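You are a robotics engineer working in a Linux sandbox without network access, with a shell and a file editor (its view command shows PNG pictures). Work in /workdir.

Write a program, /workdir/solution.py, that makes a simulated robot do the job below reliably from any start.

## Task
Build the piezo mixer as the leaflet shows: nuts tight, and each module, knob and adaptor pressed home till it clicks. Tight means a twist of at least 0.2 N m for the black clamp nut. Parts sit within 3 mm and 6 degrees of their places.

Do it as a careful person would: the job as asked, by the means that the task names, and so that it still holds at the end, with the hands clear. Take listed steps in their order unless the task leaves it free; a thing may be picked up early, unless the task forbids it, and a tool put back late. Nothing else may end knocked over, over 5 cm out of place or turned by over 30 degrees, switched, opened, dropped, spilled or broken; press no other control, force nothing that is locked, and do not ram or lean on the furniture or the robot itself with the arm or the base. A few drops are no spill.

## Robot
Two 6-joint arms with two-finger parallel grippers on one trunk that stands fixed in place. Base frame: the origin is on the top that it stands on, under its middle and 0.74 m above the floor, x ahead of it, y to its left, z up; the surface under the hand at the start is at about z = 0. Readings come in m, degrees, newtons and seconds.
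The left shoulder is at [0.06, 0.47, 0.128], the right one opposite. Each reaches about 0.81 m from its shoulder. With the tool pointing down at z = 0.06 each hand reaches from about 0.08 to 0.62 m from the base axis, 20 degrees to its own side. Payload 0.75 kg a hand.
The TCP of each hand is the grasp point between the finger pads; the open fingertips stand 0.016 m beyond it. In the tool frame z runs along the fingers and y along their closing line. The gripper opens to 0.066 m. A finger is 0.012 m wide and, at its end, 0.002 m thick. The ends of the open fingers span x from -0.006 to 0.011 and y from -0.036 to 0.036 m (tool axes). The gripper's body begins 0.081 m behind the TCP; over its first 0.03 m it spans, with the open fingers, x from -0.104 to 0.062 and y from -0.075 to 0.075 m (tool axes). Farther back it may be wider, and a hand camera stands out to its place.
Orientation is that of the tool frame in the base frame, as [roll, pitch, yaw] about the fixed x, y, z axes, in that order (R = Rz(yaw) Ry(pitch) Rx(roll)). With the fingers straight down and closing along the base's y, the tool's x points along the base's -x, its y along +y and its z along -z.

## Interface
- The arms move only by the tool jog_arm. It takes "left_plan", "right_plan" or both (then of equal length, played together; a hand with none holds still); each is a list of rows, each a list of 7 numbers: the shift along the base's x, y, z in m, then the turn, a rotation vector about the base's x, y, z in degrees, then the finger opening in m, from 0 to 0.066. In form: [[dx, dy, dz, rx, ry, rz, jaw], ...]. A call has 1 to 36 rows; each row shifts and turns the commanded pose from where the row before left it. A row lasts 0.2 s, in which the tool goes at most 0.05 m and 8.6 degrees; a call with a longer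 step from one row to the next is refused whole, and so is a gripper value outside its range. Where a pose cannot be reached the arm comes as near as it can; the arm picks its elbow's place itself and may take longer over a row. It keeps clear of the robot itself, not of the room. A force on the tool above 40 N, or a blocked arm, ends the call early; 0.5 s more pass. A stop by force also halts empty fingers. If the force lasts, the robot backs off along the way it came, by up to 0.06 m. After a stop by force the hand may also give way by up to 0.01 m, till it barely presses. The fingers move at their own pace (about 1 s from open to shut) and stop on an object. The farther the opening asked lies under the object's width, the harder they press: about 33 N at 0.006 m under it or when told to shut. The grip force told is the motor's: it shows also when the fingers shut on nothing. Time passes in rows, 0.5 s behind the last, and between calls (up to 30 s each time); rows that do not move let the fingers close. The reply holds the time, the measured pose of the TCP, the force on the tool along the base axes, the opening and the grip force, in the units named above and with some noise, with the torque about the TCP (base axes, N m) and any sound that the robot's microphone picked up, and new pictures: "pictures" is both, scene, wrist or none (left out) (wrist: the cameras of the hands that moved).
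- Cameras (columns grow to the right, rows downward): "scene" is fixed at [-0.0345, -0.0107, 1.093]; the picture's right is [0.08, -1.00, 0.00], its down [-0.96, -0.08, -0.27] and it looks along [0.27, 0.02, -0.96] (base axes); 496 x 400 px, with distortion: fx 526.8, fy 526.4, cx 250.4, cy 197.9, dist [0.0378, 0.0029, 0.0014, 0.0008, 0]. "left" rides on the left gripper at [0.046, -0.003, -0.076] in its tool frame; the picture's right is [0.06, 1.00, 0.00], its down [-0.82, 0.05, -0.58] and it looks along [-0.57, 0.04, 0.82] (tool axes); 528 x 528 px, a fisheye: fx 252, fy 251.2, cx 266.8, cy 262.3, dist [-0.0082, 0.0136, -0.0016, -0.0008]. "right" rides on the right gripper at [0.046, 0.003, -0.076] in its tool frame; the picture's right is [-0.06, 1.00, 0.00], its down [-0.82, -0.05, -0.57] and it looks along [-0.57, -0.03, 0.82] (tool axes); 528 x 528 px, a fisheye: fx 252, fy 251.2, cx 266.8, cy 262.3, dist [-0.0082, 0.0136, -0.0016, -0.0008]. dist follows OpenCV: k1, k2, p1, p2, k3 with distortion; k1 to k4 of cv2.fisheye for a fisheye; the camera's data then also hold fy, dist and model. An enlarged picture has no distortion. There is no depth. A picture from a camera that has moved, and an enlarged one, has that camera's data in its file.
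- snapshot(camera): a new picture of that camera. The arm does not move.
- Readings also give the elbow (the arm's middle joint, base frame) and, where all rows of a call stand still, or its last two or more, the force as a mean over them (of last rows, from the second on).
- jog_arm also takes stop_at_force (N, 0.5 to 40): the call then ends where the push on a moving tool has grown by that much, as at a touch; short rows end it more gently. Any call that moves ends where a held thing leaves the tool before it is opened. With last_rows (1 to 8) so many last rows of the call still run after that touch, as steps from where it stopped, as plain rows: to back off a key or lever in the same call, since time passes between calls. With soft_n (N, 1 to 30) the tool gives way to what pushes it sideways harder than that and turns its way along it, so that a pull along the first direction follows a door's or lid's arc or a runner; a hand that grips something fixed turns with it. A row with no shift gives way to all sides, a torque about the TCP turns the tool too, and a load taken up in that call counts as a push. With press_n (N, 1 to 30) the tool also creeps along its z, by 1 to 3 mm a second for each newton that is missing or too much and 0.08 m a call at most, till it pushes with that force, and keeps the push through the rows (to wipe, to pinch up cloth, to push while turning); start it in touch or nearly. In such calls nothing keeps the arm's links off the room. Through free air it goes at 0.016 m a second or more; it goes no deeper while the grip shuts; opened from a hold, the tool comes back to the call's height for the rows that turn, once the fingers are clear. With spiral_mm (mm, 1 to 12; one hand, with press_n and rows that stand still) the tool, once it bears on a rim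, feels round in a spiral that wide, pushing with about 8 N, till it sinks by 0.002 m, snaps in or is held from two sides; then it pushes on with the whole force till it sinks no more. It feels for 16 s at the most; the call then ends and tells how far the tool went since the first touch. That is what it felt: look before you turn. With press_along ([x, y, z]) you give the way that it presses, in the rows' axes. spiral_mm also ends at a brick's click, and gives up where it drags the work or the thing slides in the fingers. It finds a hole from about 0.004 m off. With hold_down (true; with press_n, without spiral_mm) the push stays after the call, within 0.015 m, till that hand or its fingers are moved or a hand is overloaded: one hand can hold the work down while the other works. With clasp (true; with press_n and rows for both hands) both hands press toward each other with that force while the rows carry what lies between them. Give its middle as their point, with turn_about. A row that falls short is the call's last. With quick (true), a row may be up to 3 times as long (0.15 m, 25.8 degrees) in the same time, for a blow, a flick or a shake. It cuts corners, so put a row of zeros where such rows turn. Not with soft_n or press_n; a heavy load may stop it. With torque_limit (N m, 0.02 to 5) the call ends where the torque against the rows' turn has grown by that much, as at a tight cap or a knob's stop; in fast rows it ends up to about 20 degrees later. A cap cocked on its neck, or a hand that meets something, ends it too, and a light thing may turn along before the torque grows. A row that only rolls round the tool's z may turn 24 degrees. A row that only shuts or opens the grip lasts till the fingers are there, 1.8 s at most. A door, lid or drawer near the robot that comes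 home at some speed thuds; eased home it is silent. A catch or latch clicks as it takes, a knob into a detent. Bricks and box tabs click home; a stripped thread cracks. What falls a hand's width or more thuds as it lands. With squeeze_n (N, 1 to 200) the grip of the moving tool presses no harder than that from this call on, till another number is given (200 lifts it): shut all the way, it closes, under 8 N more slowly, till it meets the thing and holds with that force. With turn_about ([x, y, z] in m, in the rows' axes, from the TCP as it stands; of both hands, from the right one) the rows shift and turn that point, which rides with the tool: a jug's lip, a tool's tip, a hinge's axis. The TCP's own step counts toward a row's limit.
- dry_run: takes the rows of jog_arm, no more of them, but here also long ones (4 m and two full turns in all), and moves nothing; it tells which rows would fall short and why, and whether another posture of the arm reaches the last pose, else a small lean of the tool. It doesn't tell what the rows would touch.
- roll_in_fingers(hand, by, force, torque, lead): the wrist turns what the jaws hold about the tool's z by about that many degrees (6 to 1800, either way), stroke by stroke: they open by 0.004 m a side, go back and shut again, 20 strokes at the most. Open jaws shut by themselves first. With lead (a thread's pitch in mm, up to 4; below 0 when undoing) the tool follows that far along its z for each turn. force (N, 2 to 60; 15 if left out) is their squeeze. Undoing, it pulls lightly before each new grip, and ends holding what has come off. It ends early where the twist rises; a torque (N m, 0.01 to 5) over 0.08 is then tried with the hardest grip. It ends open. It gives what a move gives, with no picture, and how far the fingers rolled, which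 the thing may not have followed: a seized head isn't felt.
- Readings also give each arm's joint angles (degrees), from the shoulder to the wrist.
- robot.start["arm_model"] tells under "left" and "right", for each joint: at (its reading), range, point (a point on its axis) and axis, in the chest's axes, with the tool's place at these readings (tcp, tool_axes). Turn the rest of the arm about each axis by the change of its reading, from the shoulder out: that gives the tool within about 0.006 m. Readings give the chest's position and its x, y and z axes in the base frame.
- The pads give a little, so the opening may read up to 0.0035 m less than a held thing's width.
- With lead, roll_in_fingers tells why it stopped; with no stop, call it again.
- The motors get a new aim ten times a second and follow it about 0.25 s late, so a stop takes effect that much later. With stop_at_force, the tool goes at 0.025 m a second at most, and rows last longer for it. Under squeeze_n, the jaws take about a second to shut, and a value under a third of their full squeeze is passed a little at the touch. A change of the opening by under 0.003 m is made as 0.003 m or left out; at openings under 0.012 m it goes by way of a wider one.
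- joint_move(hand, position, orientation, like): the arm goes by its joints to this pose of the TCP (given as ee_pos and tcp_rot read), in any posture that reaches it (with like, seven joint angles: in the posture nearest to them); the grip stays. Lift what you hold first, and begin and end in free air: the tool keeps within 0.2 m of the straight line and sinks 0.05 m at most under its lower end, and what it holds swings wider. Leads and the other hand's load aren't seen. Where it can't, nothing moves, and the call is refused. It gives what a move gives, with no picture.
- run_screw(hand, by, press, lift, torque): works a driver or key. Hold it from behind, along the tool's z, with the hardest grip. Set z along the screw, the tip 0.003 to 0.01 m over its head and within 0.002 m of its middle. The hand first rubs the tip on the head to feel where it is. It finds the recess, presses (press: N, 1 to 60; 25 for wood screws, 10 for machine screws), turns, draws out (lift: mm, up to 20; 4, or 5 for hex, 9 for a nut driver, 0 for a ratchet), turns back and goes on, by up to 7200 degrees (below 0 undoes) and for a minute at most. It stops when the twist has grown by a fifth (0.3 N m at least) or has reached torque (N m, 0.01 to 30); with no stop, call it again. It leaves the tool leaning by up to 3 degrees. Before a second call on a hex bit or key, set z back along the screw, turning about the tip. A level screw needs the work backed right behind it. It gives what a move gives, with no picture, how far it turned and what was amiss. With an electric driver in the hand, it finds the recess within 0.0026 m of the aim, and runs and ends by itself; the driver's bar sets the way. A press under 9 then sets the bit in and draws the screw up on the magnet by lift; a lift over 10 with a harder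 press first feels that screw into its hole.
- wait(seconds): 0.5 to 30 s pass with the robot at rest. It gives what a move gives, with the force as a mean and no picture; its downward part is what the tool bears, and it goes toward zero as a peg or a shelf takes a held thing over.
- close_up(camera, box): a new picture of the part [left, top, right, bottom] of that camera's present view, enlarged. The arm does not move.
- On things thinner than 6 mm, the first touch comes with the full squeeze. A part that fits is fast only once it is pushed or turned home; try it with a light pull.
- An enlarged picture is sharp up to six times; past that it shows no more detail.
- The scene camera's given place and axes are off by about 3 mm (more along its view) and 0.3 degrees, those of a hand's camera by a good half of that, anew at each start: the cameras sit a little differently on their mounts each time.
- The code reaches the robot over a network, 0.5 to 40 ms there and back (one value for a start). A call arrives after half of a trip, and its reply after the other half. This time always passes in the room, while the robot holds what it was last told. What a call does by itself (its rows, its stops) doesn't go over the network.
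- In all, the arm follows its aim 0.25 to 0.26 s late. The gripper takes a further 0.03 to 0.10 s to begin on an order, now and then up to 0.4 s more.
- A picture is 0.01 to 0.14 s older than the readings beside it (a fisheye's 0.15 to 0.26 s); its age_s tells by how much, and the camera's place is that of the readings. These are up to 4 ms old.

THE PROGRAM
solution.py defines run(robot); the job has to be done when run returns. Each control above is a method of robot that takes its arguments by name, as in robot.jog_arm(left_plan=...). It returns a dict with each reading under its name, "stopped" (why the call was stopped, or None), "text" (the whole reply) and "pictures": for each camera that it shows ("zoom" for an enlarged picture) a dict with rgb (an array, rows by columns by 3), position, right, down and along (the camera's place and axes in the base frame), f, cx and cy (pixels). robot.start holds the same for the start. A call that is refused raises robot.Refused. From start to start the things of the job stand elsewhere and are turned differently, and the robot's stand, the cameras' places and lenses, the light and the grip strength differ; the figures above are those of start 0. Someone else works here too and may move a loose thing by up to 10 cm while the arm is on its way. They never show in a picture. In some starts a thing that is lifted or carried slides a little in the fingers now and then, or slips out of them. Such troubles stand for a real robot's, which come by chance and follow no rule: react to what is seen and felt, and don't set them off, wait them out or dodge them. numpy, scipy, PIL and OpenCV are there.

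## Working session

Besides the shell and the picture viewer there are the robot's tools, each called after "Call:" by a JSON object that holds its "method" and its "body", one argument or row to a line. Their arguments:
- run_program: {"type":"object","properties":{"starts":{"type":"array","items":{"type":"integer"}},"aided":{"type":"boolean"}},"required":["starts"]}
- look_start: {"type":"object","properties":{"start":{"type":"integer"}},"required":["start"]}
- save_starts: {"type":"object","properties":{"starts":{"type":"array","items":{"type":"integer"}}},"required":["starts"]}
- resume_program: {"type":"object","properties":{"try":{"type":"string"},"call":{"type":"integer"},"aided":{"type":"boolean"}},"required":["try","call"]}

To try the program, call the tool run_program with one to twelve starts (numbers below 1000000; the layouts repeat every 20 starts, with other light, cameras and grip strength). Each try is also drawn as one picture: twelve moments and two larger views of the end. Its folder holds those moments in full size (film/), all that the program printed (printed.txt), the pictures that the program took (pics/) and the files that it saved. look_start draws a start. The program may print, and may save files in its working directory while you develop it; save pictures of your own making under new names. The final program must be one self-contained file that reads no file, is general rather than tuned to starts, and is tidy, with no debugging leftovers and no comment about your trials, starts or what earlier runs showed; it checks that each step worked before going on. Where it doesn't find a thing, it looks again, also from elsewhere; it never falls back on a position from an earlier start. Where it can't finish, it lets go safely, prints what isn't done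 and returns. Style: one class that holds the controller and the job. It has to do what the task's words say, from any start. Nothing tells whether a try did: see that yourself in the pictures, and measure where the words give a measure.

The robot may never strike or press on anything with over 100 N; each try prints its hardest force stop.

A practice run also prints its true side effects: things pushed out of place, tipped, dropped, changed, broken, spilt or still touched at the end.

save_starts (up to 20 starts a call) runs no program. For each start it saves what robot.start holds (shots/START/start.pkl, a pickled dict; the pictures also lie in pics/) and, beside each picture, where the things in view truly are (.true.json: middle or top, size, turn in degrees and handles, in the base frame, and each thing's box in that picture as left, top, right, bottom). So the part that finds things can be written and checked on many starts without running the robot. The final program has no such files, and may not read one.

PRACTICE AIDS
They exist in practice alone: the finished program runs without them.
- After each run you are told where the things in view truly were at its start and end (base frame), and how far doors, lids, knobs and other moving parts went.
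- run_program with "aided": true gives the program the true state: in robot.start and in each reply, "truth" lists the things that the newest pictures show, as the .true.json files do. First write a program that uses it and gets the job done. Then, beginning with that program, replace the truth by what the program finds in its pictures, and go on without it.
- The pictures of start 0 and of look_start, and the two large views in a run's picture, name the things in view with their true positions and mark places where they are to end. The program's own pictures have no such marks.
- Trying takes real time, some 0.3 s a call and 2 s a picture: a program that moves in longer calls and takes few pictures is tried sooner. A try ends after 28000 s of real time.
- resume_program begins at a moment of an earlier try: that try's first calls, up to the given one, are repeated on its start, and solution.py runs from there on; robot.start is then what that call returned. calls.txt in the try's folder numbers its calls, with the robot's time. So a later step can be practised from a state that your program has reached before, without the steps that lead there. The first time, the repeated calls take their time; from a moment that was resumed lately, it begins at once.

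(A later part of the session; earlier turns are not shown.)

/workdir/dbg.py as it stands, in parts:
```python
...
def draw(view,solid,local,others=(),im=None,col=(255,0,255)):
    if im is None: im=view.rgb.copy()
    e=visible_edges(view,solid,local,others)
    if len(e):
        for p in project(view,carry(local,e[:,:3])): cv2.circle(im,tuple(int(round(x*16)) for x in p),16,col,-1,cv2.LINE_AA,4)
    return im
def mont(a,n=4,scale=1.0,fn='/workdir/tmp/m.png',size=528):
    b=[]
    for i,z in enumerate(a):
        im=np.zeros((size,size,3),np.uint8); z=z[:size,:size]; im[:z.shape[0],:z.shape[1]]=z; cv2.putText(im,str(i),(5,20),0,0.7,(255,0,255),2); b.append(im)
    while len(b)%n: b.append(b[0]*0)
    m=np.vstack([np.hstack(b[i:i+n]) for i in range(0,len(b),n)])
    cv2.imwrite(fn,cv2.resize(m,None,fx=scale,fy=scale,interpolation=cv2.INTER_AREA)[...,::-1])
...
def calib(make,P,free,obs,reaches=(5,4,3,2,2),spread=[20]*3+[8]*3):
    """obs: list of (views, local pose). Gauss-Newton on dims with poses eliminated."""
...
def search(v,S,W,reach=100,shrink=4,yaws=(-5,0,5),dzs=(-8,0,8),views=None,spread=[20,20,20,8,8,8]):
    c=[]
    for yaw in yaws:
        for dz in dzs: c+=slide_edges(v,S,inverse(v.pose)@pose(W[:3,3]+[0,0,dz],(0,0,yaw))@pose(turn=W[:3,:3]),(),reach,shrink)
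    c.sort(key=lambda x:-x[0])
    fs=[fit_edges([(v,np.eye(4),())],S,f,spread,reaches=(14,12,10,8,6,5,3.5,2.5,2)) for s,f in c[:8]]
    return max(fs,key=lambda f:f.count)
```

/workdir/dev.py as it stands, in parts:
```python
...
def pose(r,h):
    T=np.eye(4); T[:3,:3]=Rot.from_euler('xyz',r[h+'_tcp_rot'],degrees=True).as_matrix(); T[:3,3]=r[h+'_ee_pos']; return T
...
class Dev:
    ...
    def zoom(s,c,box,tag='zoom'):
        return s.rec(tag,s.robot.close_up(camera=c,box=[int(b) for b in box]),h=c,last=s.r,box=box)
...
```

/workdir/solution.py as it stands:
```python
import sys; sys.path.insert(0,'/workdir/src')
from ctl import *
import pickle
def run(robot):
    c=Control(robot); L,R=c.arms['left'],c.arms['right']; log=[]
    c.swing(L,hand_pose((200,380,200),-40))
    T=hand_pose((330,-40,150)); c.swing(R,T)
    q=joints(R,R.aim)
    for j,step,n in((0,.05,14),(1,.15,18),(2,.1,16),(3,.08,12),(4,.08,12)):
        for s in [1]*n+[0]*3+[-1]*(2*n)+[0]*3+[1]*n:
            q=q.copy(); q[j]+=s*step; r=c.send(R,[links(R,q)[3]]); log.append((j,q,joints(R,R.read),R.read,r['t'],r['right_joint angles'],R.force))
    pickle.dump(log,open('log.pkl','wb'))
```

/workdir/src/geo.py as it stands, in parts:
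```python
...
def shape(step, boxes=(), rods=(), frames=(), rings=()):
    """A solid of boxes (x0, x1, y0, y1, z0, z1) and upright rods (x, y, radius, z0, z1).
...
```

```bash
cd /workdir; cat > tmp/v1.py <<'E'
import sys; sys.path.insert(0,'/workdir')
from dbg import *
L=pickle.load(open('runs/008_start24/log.pkl','rb'))
for i,l in enumerate(L): print(i,{k:(v if not hasattr(v,'rgb') and not isinstance(v,np.ndarray) else '..') for k,v in l.items()}, l['read'][:3,3] if 'read' in l else '')
mont([L[i]['view'].rgb for i in (13,14,15,16,17,18,19,20)],n=4,scale=0.9)
E
python tmp/v1.py | cut -c1-200; cat runs/008_start24/solution.py
```

```text
0 {'tag': 'adaptor', 'side': 'right', 'view': '..', 'read': '..', 'gap': 66.10000000000001, 'reads': (array([[ -0.77,   0.64,  -0.  , 198.6 ],
       [  0.64,   0.77,  -0.01, 380.5 ],
       [ -0.01,  -0.01,  -1.  , 205.2 ],
       [  0.  ,   0.  ,   0.  ,   1.  ]]), array([[  -1. ,    0. ,    0. ,  190.2],
       [   0. ,    1. ,    0. , -108.2],
       [  -0. ,    0. ,   -1. ,  118.9],
       [   0. ,    0. ,    0. ,    1. ]]))} [ 190.2 -108.2  118.9]
1 {'tag': 'adaptor', 'side': 'right', 'view': '..', 'read': '..', 'gap': 66.10000000000001, 'reads': (array([[ -0.77,   0.64,  -0.  , 198.6 ],
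       [  0.64,   0.77,  -0.01, 380.5 ],
       [ -0.01,  -0.01,  -1.  , 205.2 ],
       [  0.  ,   0.  ,   0.  ,   1.  ]]), array([[  -0.9 ,    0.  ,    0.43,  162.6 ],
       [   0.  ,    1.  ,    0.  , -107.5 ],
       [  -0.43,    0.  ,   -0.9 ,  109.3 ],
       [   0.  ,    0.  ,    0.  ,    1.  ]]))} [ 162.6 -107.5  109.3]
2 {'tag': 'adaptor', 'side': 'right', 'view': '..', 'read': '..', 'gap': 66.10000000000001, 'reads': (array([[ -0.77,   0.64,  -0.  , 198.6 ],
       [  0.64,   0.77,  -0.01, 380.5 ],
       [ -0.01,  -0.01,  -1.  , 205.2 ],
       [  0.  ,   0.  ,   0.  ,   1.  ]]), array([[  -0.47,   -0.87,    0.17,  184.  ],
       [  -0.81,    0.5 ,    0.3 , -133.5 ],
       [  -0.35,    0.  ,   -0.94,  110.5 ],
       [   0.  ,    0.  ,    0.  ,    1.  ]]))} [ 184.  -133.5  110.5]
3 {'tag': 'stud', 'side': 'right', 'view': '..', 'read': '..', 'gap': 66.10000000000001, 'reads': (array([[ -0.77,   0.64,  -0.  , 198.6 ],
       [  0.64,   0.77,  -0.01, 380.5 ],
       [ -0.01,  -0.01,  -1.  , 205.2 ],
       [  0.  ,   0.  ,   0.  ,   1.  ]]), array([[  -1. ,   -0. ,   -0. ,  370.2],
       [  -0. ,    1. ,    0. , -146. ],
       [   0. ,    0. ,   -1. ,  120.3],
       [   0. ,    0. ,    0. ,    1. ]]))} [ 370.2 -146.   120.3]
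4 {'tag': 'console', 'side': 'right', 'view': '..', 'read': '..', 'gap': 66.10000000000001, 'reads': (array([[ -0.77,   0.64,  -0.  , 198.6 ],
       [  0.64,   0.77,  -0.01, 380.5 ],
       [ -0.01,  -0.01,  -1.  , 205.2 ],
       [  0.  ,   0.  ,   0.  ,   1.  ]]), array([[  -1. ,   -0. ,   -0. ,  370.2],
       [  -0. ,    1. ,    0. , -146. ],
       [   0. ,    0. ,   -1. ,  120.3],
       [   0. ,    0. ,    0. ,    1. ]]))} [ 370.2 -146.   120.3]
5 {'tag': 'stud', 'side': 'right', 'view': '..', 'read': '..', 'gap': 66.10000000000001, 'reads': (array([[ -0.77,   0.64,  -0.  , 198.6 ],
       [  0.64,   0.77,  -0.01, 380.5 ],
       [ -0.01,  -0.01,  -1.  , 205.2 ],
       [  0.  ,   0.  ,   0.  ,   1.  ]]), array([[  -0.94,    0.  ,    0.35,  347.3 ],
       [   0.  ,    1.  ,    0.  , -147.6 ],
       [  -0.35,    0.  ,   -0.94,  117.8 ],
       [   0.  ,    0.  ,    0.  ,    1.  ]]))} [ 347.3 -147.6  117.8]
6 {'tag': 'console', 'side': 'right', 'view': '..', 'read': '..', 'gap': 66.10000000000001, 'reads': (array([[ -0.77,   0.64,  -0.  , 198.6 ],
       [  0.64,   0.77,  -0.01, 380.5 ],
       [ -0.01,  -0.01,  -1.  , 205.2 ],
       [  0.  ,   0.  ,   0.  ,   1.  ]]), array([[  -0.94,    0.  ,    0.35,  347.3 ],
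       [   0.  ,    1.  ,    0.  , -147.6 ],
       [  -0.35,    0.  ,   -0.94,  117.8 ],
       [   0.  ,    0.  ,    0.  ,    1.  ]]))} [ 347.3 -147.6  117.8]
7 {'tag': 'stud', 'side': 'right', 'view': '..', 'read': '..', 'gap': 66.10000000000001, 'reads': (array([[ -0.77,   0.64,  -0.  , 198.6 ],
       [  0.64,   0.77,  -0.01, 380.5 ],
       [ -0.01,  -0.01,  -1.  , 205.2 ],
       [  0.  ,   0.  ,   0.  ,   1.  ]]), array([[   0.  ,   -1.  ,    0.  ,  378.3 ],
       [  -0.9 ,   -0.  ,    0.43, -182.6 ],
       [  -0.43,   -0.  ,   -0.9 ,  113.4 ],
       [   0.  ,    0.  ,    0.  ,    1.  ]]))} [ 378.3 -182.6  113.4]
8 {'tag': 'console', 'side': 'right', 'view': '..', 'read': '..', 'gap': 66.10000000000001, 'reads': (array([[ -0.77,   0.64,  -0.  , 198.6 ],
       [  0.64,   0.77,  -0.01, 380.5 ],
       [ -0.01,  -0.01,  -1.  , 205.2 ],
       [  0.  ,   0.  ,   0.  ,   1.  ]]), array([[   0.  ,   -1.  ,    0.  ,  378.3 ],
       [  -0.9 ,   -0.  ,    0.43, -182.6 ],
       [  -0.43,   -0.  ,   -0.9 ,  113.4 ],
       [   0.  ,    0.  ,    0.  ,    1.  ]]))} [ 378.3 -182.6  113.4]
9 {'tag': 'jack', 'side': 'right', 'view': '..', 'read': '..', 'gap': 66.10000000000001, 'reads': (array([[ -0.77,   0.64,  -0.  , 198.6 ],
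       [  0.64,   0.77,  -0.01, 380.5 ],
       [ -0.01,  -0.01,  -1.  , 205.2 ],
       [  0.  ,   0.  ,   0.  ,   1.  ]]), array([[ -1. ,  -0. ,   0. , 260.5],
       [ -0. ,   1. ,  -0. , -75.7],
       [ -0. ,  -0. ,  -1. ,  94.9],
       [  0. ,   0. ,   0. ,   1. ]]))} [260.5 -75.7  94.9]
10 {'tag': 'console', 'side': 'right', 'view': '..', 'read': '..', 'gap': 66.10000000000001, 'reads': (array([[ -0.77,   0.64,  -0.  , 198.6 ],
       [  0.64,   0.77,  -0.01, 380.5 ],
       [ -0.01,  -0.01,  -1.  , 205.2 ],
       [  0.  ,   0.  ,   0.  ,   1.  ]]), array([[ -1. ,  -0. ,   0. , 260.5],
       [ -0. ,   1. ,  -0. , -75.7],
       [ -0. ,  -0. ,  -1. ,  94.9],
       [  0. ,   0. ,   0. ,   1. ]]))} [260.5 -75.7  94.9]
11 {'tag': 'jack', 'side': 'right', 'view': '..', 'read': '..', 'gap': 66.10000000000001, 'reads': (array([[ -0.77,   0.64,  -0.  , 198.6 ],
       [  0.64,   0.77,  -0.01, 380.5 ],
       [ -0.01,  -0.01,  -1.  , 205.2 ],
       [  0.  ,   0.  ,   0.  ,   1.  ]]), array([[ -0.78,  -0.5 ,   0.37, 243.8 ],
       [ -0.45,   0.86,   0.21, -91.7 ],
       [ -0.43,   0.  ,  -0.9 ,  89.3 ],
       [  0.  ,   0.  ,   0.  ,   1.  ]]))} [243.8 -91.7  89.3]
12 {'tag': 'console', 'side': 'right', 'view': '..', 'read': '..', 'gap': 66.10000000000001, 'reads': (array([[ -0.77,   0.64,  -0.  , 198.6 ],
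       [  0.64,   0.77,  -0.01, 380.5 ],
       [ -0.01,  -0.01,  -1.  , 205.2 ],
       [  0.  ,   0.  ,   0.  ,   1.  ]]), array([[ -0.78,  -0.5 ,   0.37, 243.8 ],
       [ -0.45,   0.86,   0.21, -91.7 ],
       [ -0.43,   0.  ,  -0.9 ,  89.3 ],
       [  0.  ,   0.  ,   0.  ,   1.  ]]))} [243.8 -91.7  89.3]
13 {'tag': 'bar', 'side': 'right', 'view': '..', 'read': '..', 'gap': 66.10000000000001, 'reads': (array([[ -0.77,   0.64,  -0.  , 198.6 ],
       [  0.64,   0.77,  -0.01, 380.5 ],
       [ -0.01,  -0.01,  -1.  , 205.2 ],
       [  0.  ,   0.  ,   0.  ,   1.  ]]), array([[  -0.97,    0.  ,    0.26,  417.2 ],
       [   0.  ,    1.  ,   -0.  , -147.3 ],
       [  -0.26,   -0.  ,   -0.97,  111.2 ],
       [   0.  ,    0.  ,    0.  ,    1.  ]]))} [ 417.2 -147.3  111.2]
14 {'tag': 'nut', 'side': 'right', 'view': '..', 'read': '..', 'gap': 66.10000000000001, 'reads': (array([[ -0.77,   0.64,  -0.  , 198.6 ],
       [  0.64,   0.77,  -0.01, 380.5 ],
       [ -0.01,  -0.01,  -1.  , 205.2 ],
       [  0.  ,   0.  ,   0.  ,   1.  ]]), array([[  -1.  ,    0.  ,    0.01,  415.7 ],
       [   0.  ,    1.  ,    0.  , -345.  ],
       [  -0.01,    0.  ,   -1.  ,   79.  ],
       [   0.  ,    0.  ,    0.  ,    1.  ]]))} [ 415.7 -345.    79. ]
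15 {'tag': 'nut', 'side': 'right', 'view': '..', 'read': '..', 'gap': 66.10000000000001, 'reads': (array([[ -0.77,   0.64,  -0.  , 198.6 ],
       [  0.64,   0.77,  -0.01, 380.5 ],
       [ -0.01,  -0.01,  -1.  , 205.2 ],
       [  0.  ,   0.  ,   0.  ,   1.  ]]), array([[  -0.87,   -0.  ,    0.5 ,  388.3 ],
       [  -0.  ,    1.  ,    0.  , -342.7 ],
       [  -0.5 ,   -0.  ,   -0.87,   65.7 ],
       [   0.  ,    0.  ,    0.  ,    1.  ]]))} [ 388.3 -342.7   65.7]
16 {'tag': 'knob', 'side': 'right', 'view': '..', 'read': '..', 'gap': 66.10000000000001, 'reads': (array([[ -0.77,   0.64,  -0.  , 198.6 ],
       [  0.64,   0.77,  -0.01, 380.5 ],
       [ -0.01,  -0.01,  -1.  , 205.2 ],
       [  0.  ,   0.  ,   0.  ,   1.  ]]), array([[  -1.  ,   -0.  ,   -0.01,  183.  ],
       [  -0.  ,    1.  ,   -0.01, -232.3 ],
       [   0.01,   -0.01,   -1.  ,   66.5 ],
       [   0.  ,    0.  ,    0.  ,    1.  ]]))} [ 183.  -232.3   66.5]
17 {'tag': 'knob', 'side': 'right', 'view': '..', 'read': '..', 'gap': 66.10000000000001, 'reads': (array([[ -0.77,   0.64,  -0.  , 198.6 ],
       [  0.64,   0.77,  -0.01, 380.5 ],
       [ -0.01,  -0.01,  -1.  , 205.2 ],
       [  0.  ,   0.  ,   0.  ,   1.  ]]), array([[  -0.87,   -0.  ,    0.5 ,  159.9 ],
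       [  -0.  ,    1.  ,    0.  , -234.  ],
       [  -0.5 ,   -0.  ,   -0.87,   57.3 ],
       [   0.  ,    0.  ,    0.  ,    1.  ]]))} [ 159.9 -234.    57.3]
18 {'tag': 'module', 'side': 'right', 'view': '..', 'read': '..', 'gap': 66.10000000000001, 'reads': (array([[ -0.77,   0.64,  -0.  , 198.6 ],
       [  0.64,   0.77,  -0.01, 380.5 ],
       [ -0.01,  -0.01,  -1.  , 205.2 ],
       [  0.  ,   0.  ,   0.  ,   1.  ]]), array([[  -0.  ,   -1.  ,   -0.  ,  368.4 ],
       [  -0.87,    0.  ,    0.5 , -242.  ],
       [  -0.5 ,    0.  ,   -0.87,   89.8 ],
       [   0.  ,    0.  ,    0.  ,    1.  ]]))} [ 368.4 -242.    89.8]
19 {'tag': 'modcon', 'side': 'right', 'view': '..', 'read': '..', 'gap': 66.10000000000001, 'reads': (array([[ -0.77,   0.64,  -0.  , 198.6 ],
       [  0.64,   0.77,  -0.01, 380.5 ],
       [ -0.01,  -0.01,  -1.  , 205.2 ],
       [  0.  ,   0.  ,   0.  ,   1.  ]]), array([[  -0.  ,   -1.  ,   -0.  ,  368.4 ],
       [  -0.87,    0.  ,    0.5 , -242.  ],
       [  -0.5 ,    0.  ,   -0.87,   89.8 ],
       [   0.  ,    0.  ,    0.  ,    1.  ]]))} [ 368.4 -242.    89.8]
20 {'tag': 'finger', 'side': 'right', 'pic': {'position': array([ 0.12, -0.27,  0.21]), 'right': array([-0.84,  0.54, -0.02]), 'down': array([0.43, 0.69, 0.57]), 'along': array([ 0.33,  0.47, -0.82]),
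        [0, 0, 0],
        [0, 1, 1],
        ...,
        [1, 1, 0],
        [1, 2, 0],
        [0, 0, 0]],

       [[0, 0, 0],
        [1, 1, 1],
        [2, 2, 3],
        ...,
        [1, 1, 0],
        [2, 3, 2],
        [0, 0, 0]],

       [[1, 2, 2],
        [1, 1, 1],
        [0, 0, 0],
        ...,
        [0, 0, 0],
        [1, 0, 0],
        [0, 0, 0]],

       ...,

       [[1, 1, 1],
        [1, 2, 1],
        [0, 0, 0],
        ...,
        [1, 1, 2],
        [0, 1, 1],
        [1, 2, 2]],

       [[0, 0, 0],
        [0, 0, 0],
        [0, 0, 0],
        ...,
        [2, 2, 3],
        [0, 1, 1],
        [0, 2, 1]],

       [[0, 0, 0],
        [0, 0, 0],
        [0, 0, 0],
        ...,
        [1, 0, 0],
        [0, 0, 0],
        [0, 0, 0]]], shape=(528, 528, 3), dtype=uint8)}, 'read': '..', 'gap': 66.10000000000001} [ 148.5 -229.7  137.6]
21 {'tag': 'finger', 'side': 'right', 'pic': {'position': array([ 0.12, -0.27,  0.21]), 'right': array([-0.84,  0.54, -0.02]), 'down': array([0.43, 0.69, 0.58]), 'along': array([ 0.33,  0.47, -0.82]),
        [0, 0, 0],
        [0, 0, 0],
        ...,
        [0, 0, 0],
        [2, 2, 1],
        [3, 3, 3]],

       [[2, 2, 3],
        [1, 1, 2],
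        [0, 1, 1],
        ...,
        [0, 0, 0],
        [0, 1, 0],
        [1, 1, 1]],

       [[1, 1, 2],
        [0, 0, 0],
        [0, 0, 0],
        ...,
        [0, 0, 0],
        [0, 0, 0],
        [2, 1, 2]],

       ...,

       [[0, 0, 0],
        [0, 0, 0],
        [0, 0, 0],
        ...,
        [0, 0, 0],
        [0, 0, 0],
        [0, 0, 0]],

       [[1, 2, 1],
        [1, 0, 0],
        [0, 0, 0],
        ...,
        [0, 0, 0],
        [0, 0, 0],
        [0, 0, 0]],

       [[3, 2, 3],
        [1, 0, 1],
        [4, 2, 4],
        ...,
        [0, 0, 0],
        [1, 1, 1],
        [0, 0, 0]]], shape=(528, 528, 3), dtype=uint8)}, 'read': '..', 'gap': 44.8} [ 148.8 -229.7  137.8]
22 {'tag': 'finger', 'side': 'right', 'pic': {'position': array([ 0.12, -0.27,  0.21]), 'right': array([-0.84,  0.54, -0.02]), 'down': array([0.43, 0.7 , 0.57]), 'along': array([ 0.33,  0.47, -0.82]),
        [0, 0, 0],
        [0, 0, 0],
        ...,
        [2, 1, 1],
        [1, 0, 0],
        [2, 1, 2]],

       [[2, 2, 3],
        [0, 1, 0],
        [1, 1, 0],
        ...,
        [1, 0, 1],
        [1, 1, 1],
        [0, 0, 0]],

       [[0, 0, 0],
        [1, 1, 0],
        [1, 1, 1],
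        ...,
        [0, 0, 0],
        [1, 1, 1],
        [1, 0, 0]],

       ...,

       [[0, 0, 0],
        [0, 0, 0],
        [0, 0, 0],
        ...,
        [0, 0, 0],
        [0, 0, 1],
        [2, 3, 3]],

       [[0, 0, 0],
        [0, 0, 0],
        [0, 0, 0],
        ...,
        [1, 1, 0],
        [2, 2, 1],
        [4, 4, 4]],

       [[0, 0, 0],
        [0, 0, 0],
        [0, 1, 0],
        ...,
        [0, 0, 1],
        [3, 2, 3],
        [2, 2, 2]]], shape=(528, 528, 3), dtype=uint8)}, 'read': '..', 'gap': 25.8} [ 148.6 -229.9  137.9]
23 {'tag': 'finger', 'side': 'right', 'pic': {'position': array([ 0.12, -0.27,  0.21]), 'right': array([-0.84,  0.54, -0.02]), 'down': array([0.43, 0.69, 0.57]), 'along': array([ 0.32,  0.47, -0.82]),
        [1, 1, 2],
        [0, 0, 0],
        ...,
        [1, 1, 1],
        [1, 0, 0],
        [1, 0, 1]],

       [[0, 0, 0],
        [1, 2, 2],
        [0, 1, 2],
        ...,
        [0, 0, 0],
        [2, 2, 2],
        [2, 2, 2]],

       [[3, 4, 3],
        [2, 2, 2],
        [0, 1, 1],
        ...,
        [0, 1, 0],
        [2, 2, 2],
        [0, 0, 1]],

       ...,

       [[0, 0, 0],
        [0, 0, 0],
        [0, 0, 1],
        ...,
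        [2, 2, 2],
        [2, 2, 1],
        [1, 1, 0]],

       [[0, 0, 0],
        [1, 0, 0],
        [1, 0, 1],
        ...,
        [0, 1, 0],
        [0, 0, 0],
        [0, 0, 0]],

       [[1, 0, 0],
        [0, 0, 0],
        [0, 0, 0],
        ...,
        [0, 0, 0],
        [0, 0, 0],
        [0, 0, 0]]], shape=(528, 528, 3), dtype=uint8)}, 'read': '..', 'gap': 12.200000000000001} [ 148.7 -229.8  137.8]
24 {'tag': 'finger', 'side': 'right', 'pic': {'position': array([ 0.12, -0.27,  0.21]), 'right': array([-0.84,  0.54, -0.02]), 'down': array([0.43, 0.69, 0.58]), 'along': array([ 0.33,  0.47, -0.82]),
        [2, 2, 2],
        [0, 0, 0],
        ...,
        [1, 1, 1],
        [3, 3, 2],
        [2, 1, 1]],

       [[0, 0, 1],
        [0, 0, 0],
        [0, 0, 0],
        ...,
        [0, 0, 0],
        [1, 0, 1],
        [1, 0, 0]],

       [[1, 0, 0],
        [0, 0, 0],
        [0, 0, 0],
        ...,
        [0, 0, 0],
        [0, 0, 0],
        [0, 0, 0]],

       ...,

       [[0, 1, 0],
        [0, 0, 0],
        [0, 0, 0],
        ...,
        [0, 0, 0],
        [1, 1, 0],
        [1, 1, 2]],

       [[0, 0, 0],
        [0, 0, 0],
        [0, 0, 0],
        ...,
        [0, 0, 0],
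        [2, 1, 2],
        [0, 0, 1]],

       [[0, 0, 0],
        [0, 0, 0],
        [2, 2, 1],
        ...,
        [2, 2, 2],
        [3, 3, 3],
        [0, 0, 0]]], shape=(528, 528, 3), dtype=uint8)}, 'read': '..', 'gap': 0.0} [ 149.  -229.8  137.9]
25 {'tag': 'hand', 'side': 'left', 'view': '..', 'read': '..', 'gap': 66.10000000000001, 'reads': (array([[ -0.01,   1.  ,  -0.01, 249.7 ],
       [  0.57,  -0.01,  -0.82, 215.9 ],
       [ -0.82,  -0.01,  -0.57, 166.3 ],
       [  0.  ,   0.  ,   0.  ,   1.  ]]), array([[ -1.  ,  -0.  ,   0.  , 250.2 ],
       [ -0.  ,   1.  ,  -0.02, -18.7 ],
       [ -0.  ,  -0.02,  -1.  , 155.7 ],
       [  0.  ,   0.  ,   0.  ,   1.  ]]))} [249.7 215.9 166.3]
26 {'tag': 'hand', 'side': 'left', 'view': '..', 'read': '..', 'gap': 66.10000000000001, 'reads': (array([[ -0.01,   1.  ,  -0.01, 249.7 ],
       [  0.57,  -0.01,  -0.82, 215.9 ],
       [ -0.82,  -0.01,  -0.57, 166.3 ],
       [  0.  ,   0.  ,   0.  ,   1.  ]]), array([[ -1.  ,  -0.  ,   0.  , 250.2 ],
       [ -0.  ,   1.  ,  -0.02, -18.7 ],
       [ -0.  ,  -0.02,  -1.  , 155.7 ],
       [  0.  ,   0.  ,   0.  ,   1.  ]]))} [249.7 215.9 166.3]
27 {'tag': 'hand', 'side': 'left', 'view': '..', 'read': '..', 'gap': 66.10000000000001, 'reads': (array([[  0.  ,   1.  ,  -0.  , 249.8 ],
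       [  0.57,  -0.  ,  -0.82, 214.8 ],
       [ -0.82,   0.  ,  -0.57, 170.4 ],
       [  0.  ,   0.  ,   0.  ,   1.  ]]), array([[ -0.  ,  -1.  ,  -0.03, 250.8 ],
       [ -1.  ,   0.  ,  -0.01, -19.9 ],
       [  0.01,   0.03,  -1.  , 157.9 ],
       [  0.  ,   0.  ,   0.  ,   1.  ]]))} [249.8 214.8 170.4]
28 {'tag': 'hand', 'side': 'left', 'view': '..', 'read': '..', 'gap': 66.10000000000001, 'reads': (array([[  0.  ,   1.  ,  -0.  , 249.8 ],
       [  0.57,  -0.  ,  -0.82, 214.8 ],
       [ -0.82,   0.  ,  -0.57, 170.4 ],
       [  0.  ,   0.  ,   0.  ,   1.  ]]), array([[ -0.  ,  -1.  ,  -0.03, 250.8 ],
       [ -1.  ,   0.  ,  -0.01, -19.9 ],
       [  0.01,   0.03,  -1.  , 157.9 ],
       [  0.  ,   0.  ,   0.  ,   1.  ]]))} [249.8 214.8 170.4]
import sys; sys.path.insert(0,'/workdir/src')
from ctl import *
import pickle
np.set_printoptions(precision=2,suppress=True,linewidth=200)
def run(robot):
    c=Control(robot); L,R=c.arms['left'],c.arms['right']; rng=np.random.default_rng(0); log=[]
    print(L.crook,L.lengths,joints(L,L.read),joints(R,R.read))
    c.swing(L,hand_pose((200,380,200),-40))
    T=hand_pose((330,-40,150)); c.swing(R,T); print(offset(T,R.read))
    E=[]
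    for k in range(16):
        T=shifted(T,rng.normal(0,1.5,3)); e=[]
        for i in range(3): c.glide(R,T); e.append(offset(T,R.read))
        c.glide(R,shifted(T,(0,0,-10)),pace=3); e.append(offset(shifted(T,(0,0,-10)),R.read))
        c.glide(R,T); e.append(offset(T,R.read)); c.glide(R,T)
        E.append(e)
    print('rms',np.sqrt((np.array(E)**2).mean(0)),np.array(E).mean(0)[3])
    a=R.read; c.call('wait',seconds=5); print('creep',offset(a,R.read))
    def snap(arm,tag):
        r=c.call('snapshot',camera=arm.side); log.append(dict(tag=tag,side=arm.side,pic=r['pictures'][arm.side],read=arm.read,gap=arm.gap))
    def zoom(arm,P,rad,tag):
        pts=np.array(P)+rad*np.vstack([np.eye(3),-np.eye(3)])
        v=c.picture(arm,pts); log.append(dict(tag=tag,side=arm and arm.side,view=v,read=arm and arm.read,gap=arm and arm.gap,reads=(L.read,R.read)))
    def view(arm,P,yaw,lean,dist,rad,tag):
        T=hand_pose(P,yaw,lean)@pose((8,0,-dist))
        U=arm.read.copy(); U[2,3]=max(U[2,3],150); c.glide(arm,U,30)
        U=T.copy(); U[2,3]=max(U[2,3],150); c.swing(arm,U); c.glide(arm,T,20); zoom(arm,P,rad,tag)
    for yaw,lean in((0,0),(0,-25),(60,-20)): view(R,(199,-106,45),yaw,lean,70,40,'adaptor')
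    for yaw,lean in((0,0),(0,-20),(90,-25)): view(R,(378,-146,55),yaw,lean,65,28,'stud'); zoom(R,(350,-100,45),70,'console')
    for yaw,lean in((0,0),(30,-25)): view(R,(269,-76,44),yaw,lean,50,18,'jack'); zoom(R,(290,-60,45),70,'console')
    view(R,(448,-146,25),0,-15,90,25,'bar')
    for yaw,lean in((0,0),(0,-30)): view(R,(427,-344,16),yaw,lean,60,22,'nut')
    for yaw,lean in((0,0),(0,-30)): view(R,(192,-232,18),yaw,lean,50,20,'knob')
    view(R,(370,-205,40),90,-30,60,50,'module'); zoom(R,(370,-150,45),90,'modcon')
    c.glide(R,shifted(R.read,(0,0,80)),30)
    c.swing(R,hand_pose((150,-230,130),60))
    for j in(66,45,26,12,0): c.set_jaw(R,j); snap(R,'finger')
    c.set_jaw(R,40)
    for yaw in(0,90):
        c.swing(R,hand_pose((250,-20,160),yaw)); c.swing(L,hand_pose((250,215,170),-90,-55) ); 
        zoom(L,(250,-20,220),130,'hand'); zoom(L,(250,-20,190),60,'hand')
    pickle.dump(log,open('log.pkl','wb'))Traceback (most recent call last):
  File "/workdir/tmp/v1.py", line 5, in <module>
    mont([L[i]['view'].rgb for i in (13,14,15,16,17,18,19,20)],n=4,scale=0.9)
          ~~~~^^^^^^^^
KeyError: 'view'
```

View /workdir/tmp/m.png

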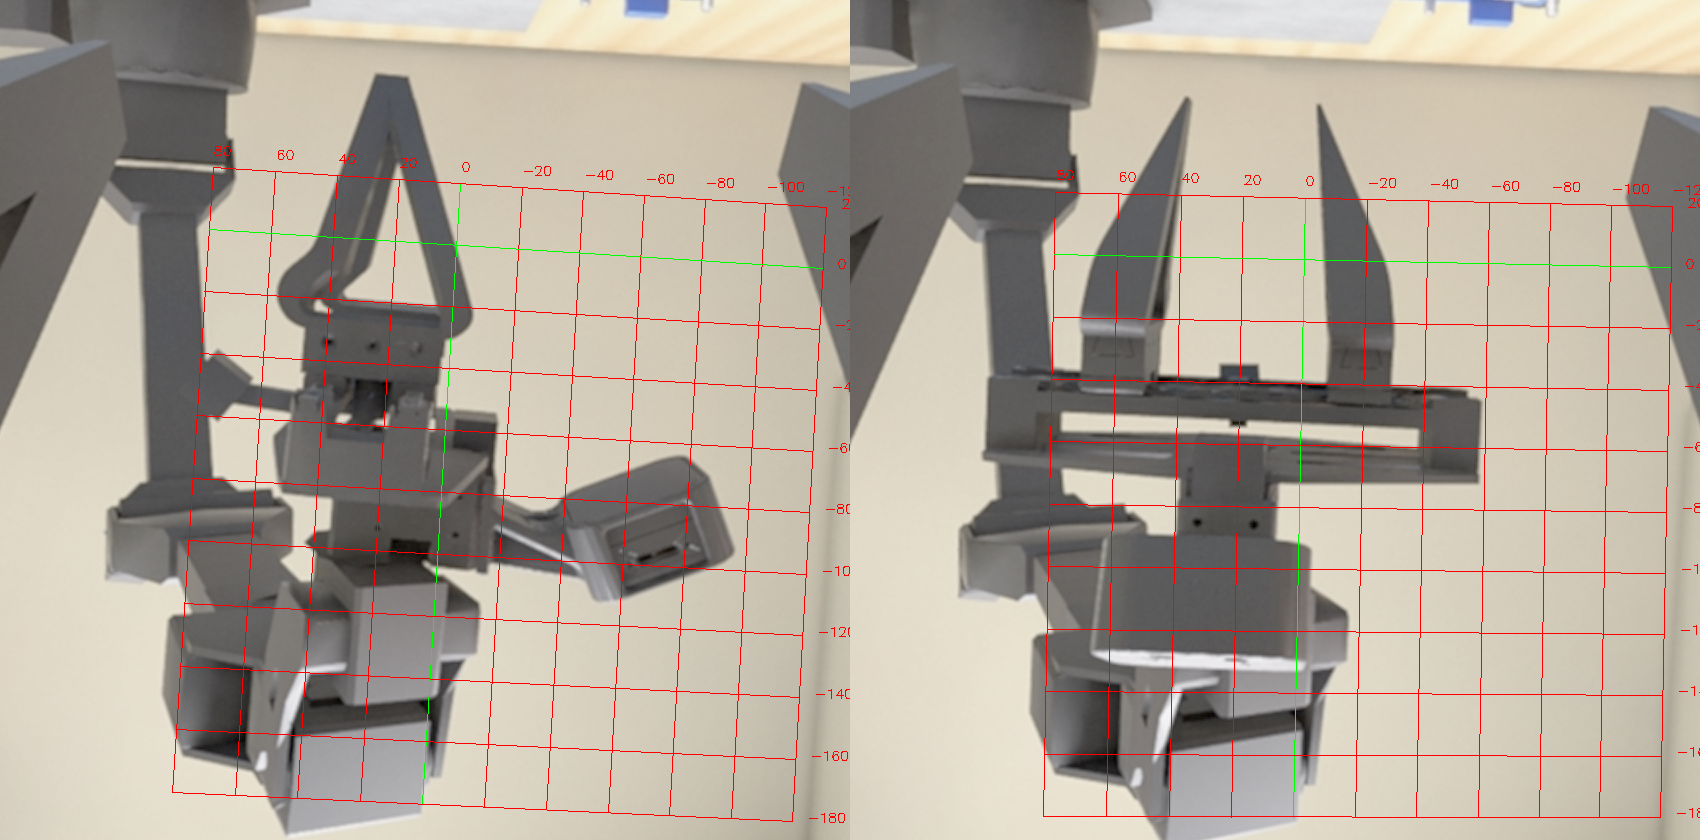

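```bash
cd /workdir; cat > tmp/v1.py <<'E'
import sys; sys.path.insert(0,'/workdir')
from dbg import *
L=pickle.load(open('runs/008_start24/log.pkl','rb'))
mont([L[i]['view'].rgb for i in (13,14,15,16,17,18,19)]+[L[22]['pic']['rgb']],n=4,scale=0.9)
E
python tmp/v1.py
```

```text
(no output)
```

View /workdir/tmp/m.png

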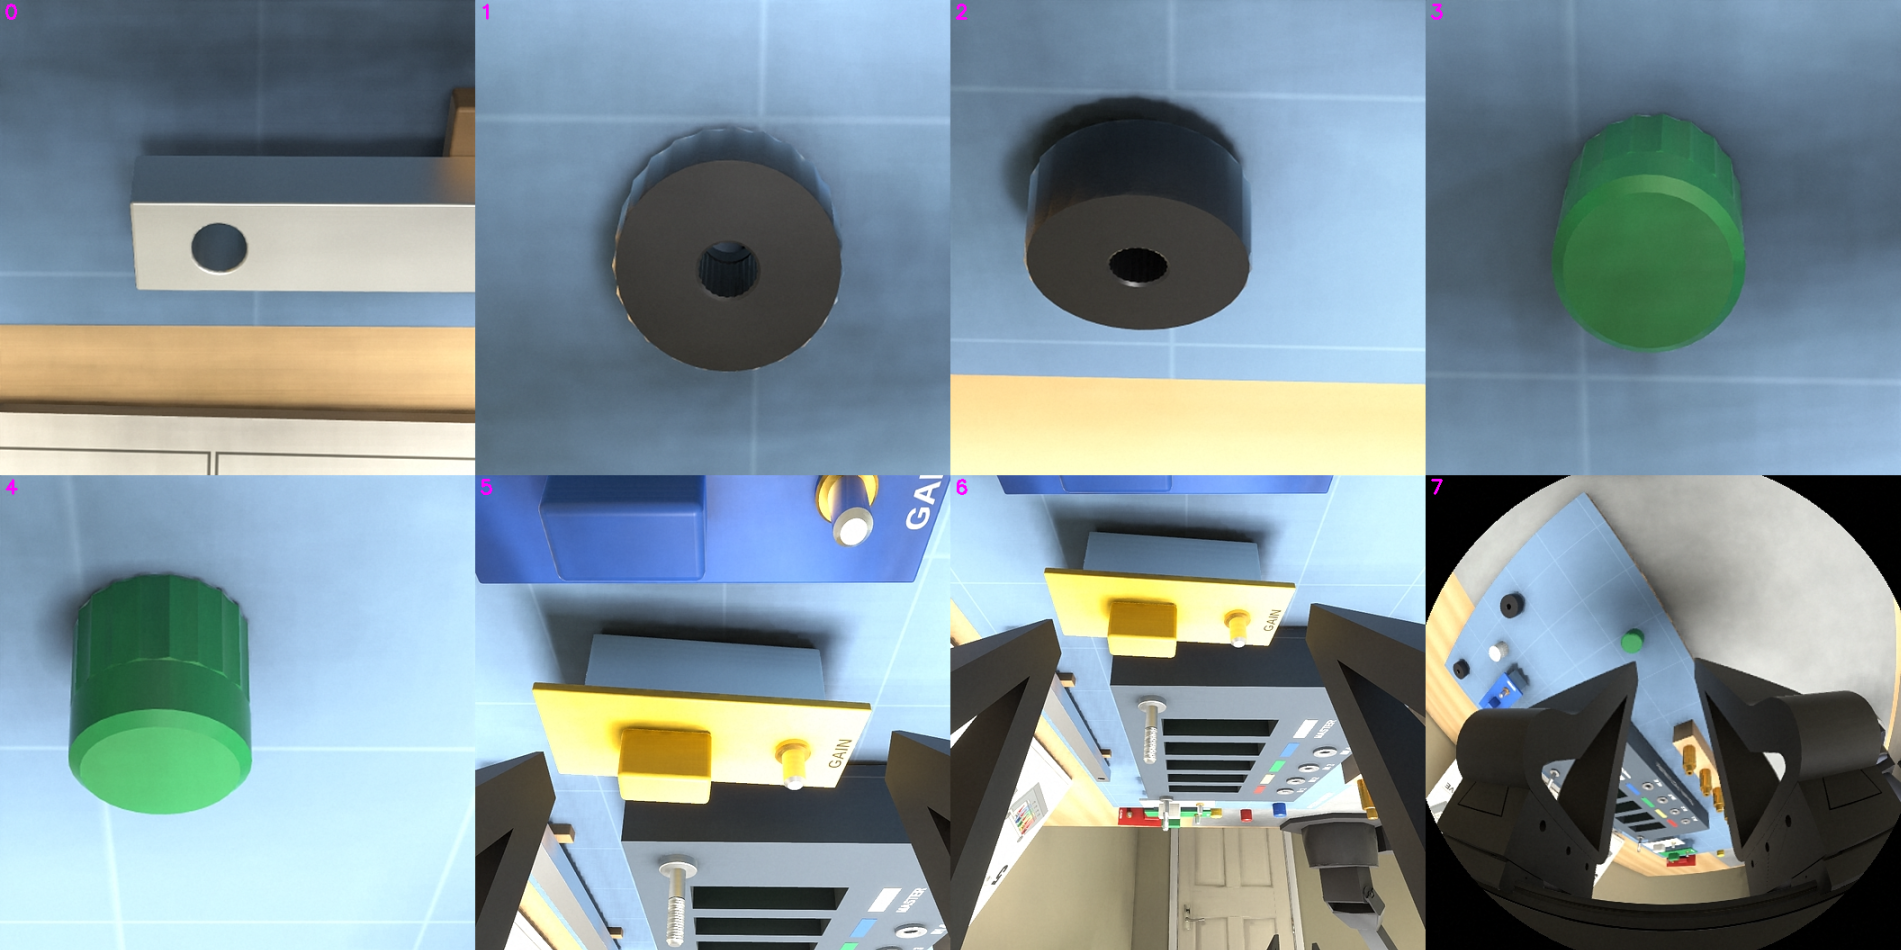

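```bash
cd /workdir; cat > tmp/c5.py <<'E'
import sys; sys.path.insert(0,'/workdir')
from dbg import *
L=pickle.load(open('runs/008_start24/log.pkl','rb'))
R=(20,15,15,12,10,10,8,8,6,6,5,4,4,3,3,2,2)
out=[]
def nut(p): return shape(1.0,rods=[(0,0,p['r'],-p['h'],0)],rings=[(0,0,p['i'],0)])
Q=dict(r=13,h=14,i=3.5)
obs=[(L[i]['view'],search(L[i]['view'],nut(Q),pose((427,-344,23)),yaws=(0,),dzs=(-12,-8,-4,0,4,8,12)).pose) for i in (14,15)]
Q,obs=calib(nut,Q,['h','i'],obs,reaches=R); out+=[draw(o[0][0],nut(Q),o[1]) for o in obs]
def knob(p): return shape(1.0,rods=[(0,0,p['r'],0,p['h']),(0,0,p['i'],p['t']-.01,p['t'])],rings=[(0,0,p['r'],p['f'])])
Q=dict(r=9.5,h=16.5,i=8.2,t=18,f=11)
obs=[(L[i]['view'],search(L[i]['view'],knob(Q),pose((192,-232,9)),yaws=(0,),dzs=(-12,-8,-4,0,4,8,12)).pose) for i in (16,17)]
Q,obs=calib(knob,Q,['h','i','t','f'],obs,reaches=R); out+=[draw(o[0][0],knob(Q),o[1]) for o in obs]
def bar(p): return shape(1.0,boxes=[(-7,7,-p['L'],p['L'],-12,0)],rings=[(0,y,p['i'],0) for y in(-p['y'],p['y'])])
Q=dict(L=118,y=106,i=4.3)
obs=[(L[i]['view'],search(L[i]['view'],bar(Q),pose((448,-40,27)),dzs=(-12,-8,-4,0,4,8,12)).pose) for i in (13,)]
Q,obs=calib(bar,Q,['L','i'],obs,reaches=R); out+=[draw(o[0][0],bar(Q),o[1]) for o in obs]
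def mod(p): return shape(1.0,boxes=[(-p['b'],p['b'],-12,12,-p['d'],0),(p['p0'],p['p1'],-17,17,0,p['t']),(p['h0'],p['h1'],-p['hw'],p['hw'],p['t'],p['ht'])],rods=[(p['sx'],0,p['cr'],p['t'],p['ct']),(p['sx'],0,3,p['ct'],p['st'])],rings=[(p['sx'],0,p['vr'],p['vt'])])
Q=dict(b=32,d=24,p0=-42,p1=43,t=3,h0=-2,h1=22,hw=6,ht=19,sx=-25,cr=5,ct=4.7,st=14,vr=2,vt=15)
obs=[([L[18]['view'],L[19]['view']],search(L[18]['view'],mod(Q),pose((370,-205,35),(0,0,-4)),dzs=(-12,-8,-4,0,4,8,12)).pose)]
Q,obs=calib(mod,Q,[k for k in Q if k not in('p1',)],obs,reaches=R[3:]); out+=[draw(o[0][0],mod(Q),o[1]) for o in obs]
mont(out,n=3,scale=1.1)
E
python tmp/c5.py
```

```text
{'r': 13.0, 'h': 13.17, 'i': 3.32} [0.69 0.57]
{'r': 9.5, 'h': 16.5, 'i': 8.29, 't': 17.74, 'f': 10.36} [0.85 0.83]
{'L': 118.11, 'y': 106.0, 'i': 3.96} [0.99]
{'b': 31.86, 'd': 24.45, 'p0': -41.91, 'p1': 43.0, 't': 2.37, 'h0': -1.75, 'h1': 21.77, 'hw': 6.16, 'ht': 17.88, 'sx': -24.95, 'cr': 4.91, 'ct': 4.14, 'st': 13.72, 'vr': 1.99, 'vt': 14.67} [0.93]
```

View /workdir/tmp/m.png

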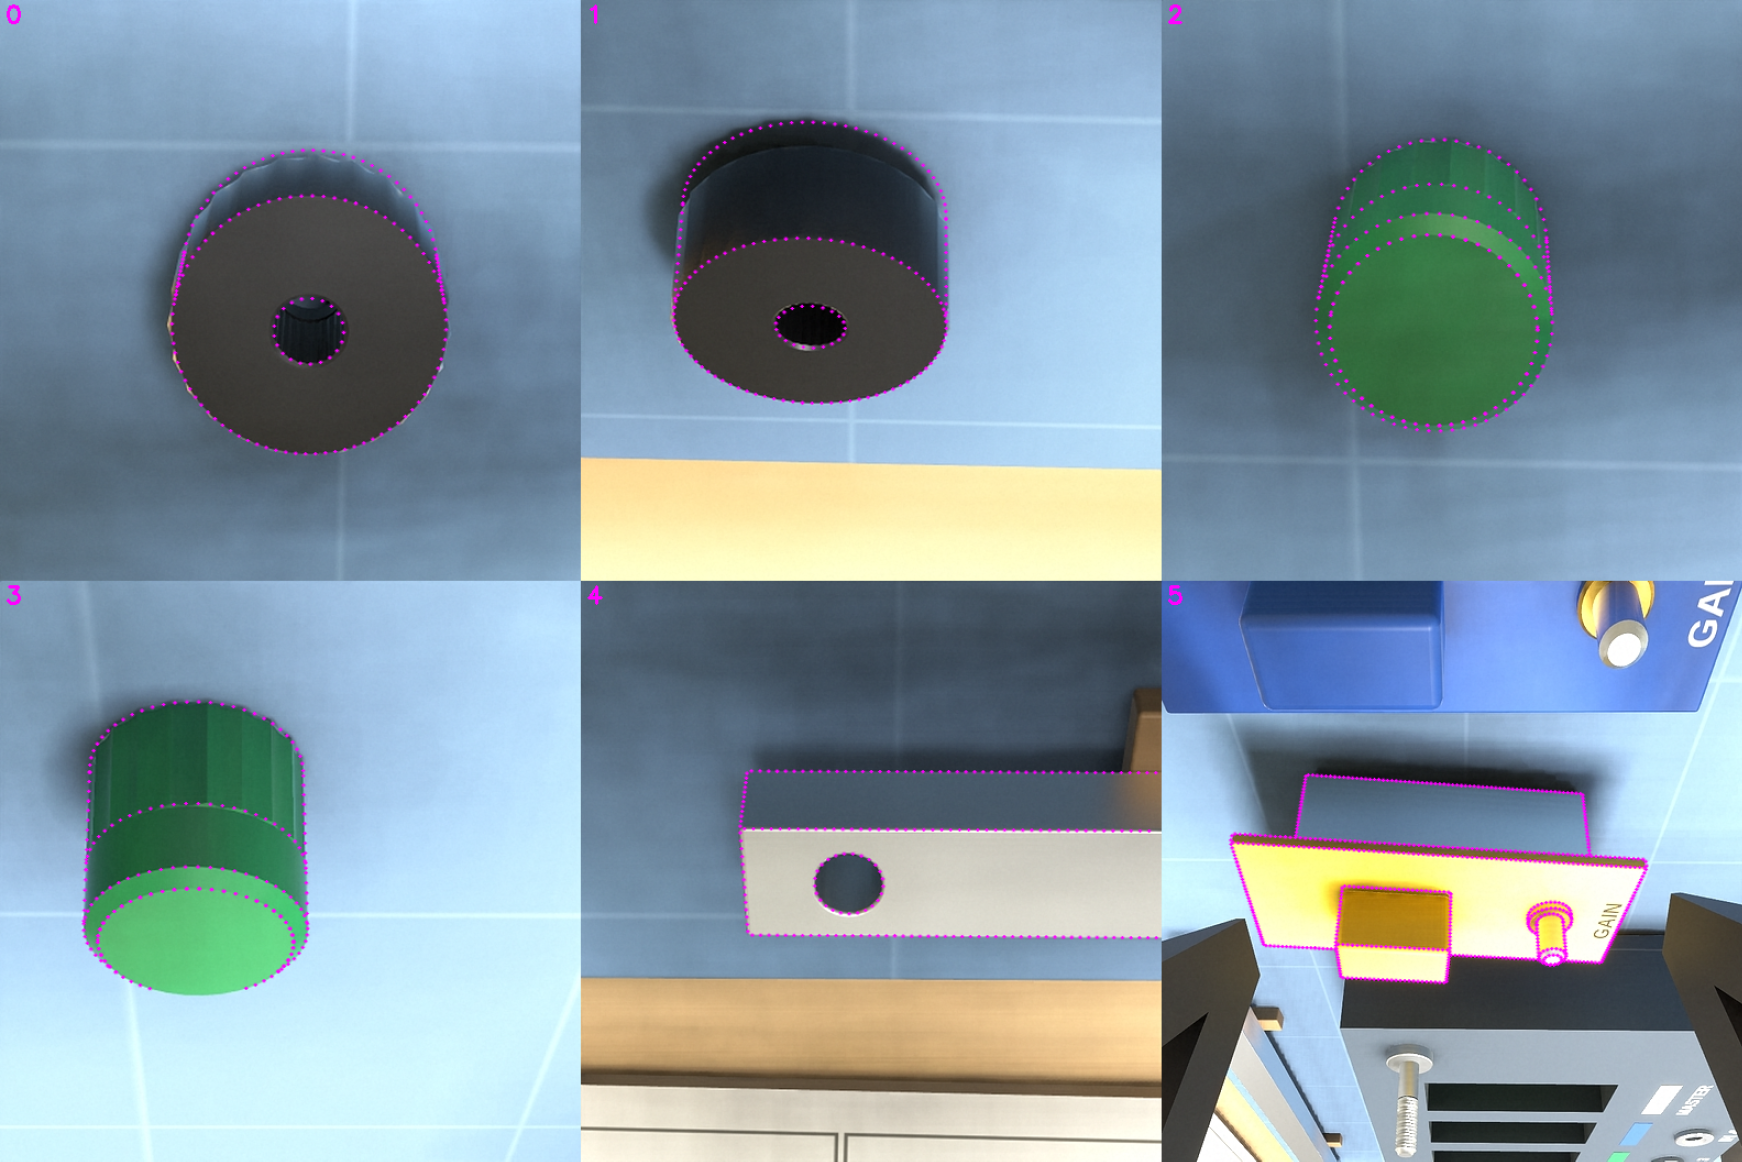

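```bash
cd /workdir; ls runs/006_start0/pics/*zoom.png | tr '\n' ' '; cat > tmp/v1.py <<'E'
import sys,glob; sys.path.insert(0,'/workdir')
from dbg import *
f=sorted(glob.glob('runs/006_start0/pics/*zoom.png'))
mont([cv2.imread(x)[...,::-1] for x in f[:12]],n=4,scale=0.8)
E
python tmp/v1.py
```

```text
runs/006_start0/pics/004_zoom.png runs/006_start0/pics/009_zoom.png runs/006_start0/pics/014_zoom.png runs/006_start0/pics/019_zoom.png runs/006_start0/pics/024_zoom.png runs/006_start0/pics/029_zoom.png runs/006_start0/pics/034_zoom.png runs/006_start0/pics/039_zoom.png runs/006_start0/pics/043_zoom.png runs/006_start0/pics/048_zoom.png runs/006_start0/pics/053_zoom.png runs/006_start0/pics/059_zoom.png runs/006_start0/pics/064_zoom.png runs/006_start0/pics/069_zoom.png runs/006_start0/pics/074_zoom.png runs/006_start0/pics/079_zoom.png 
```

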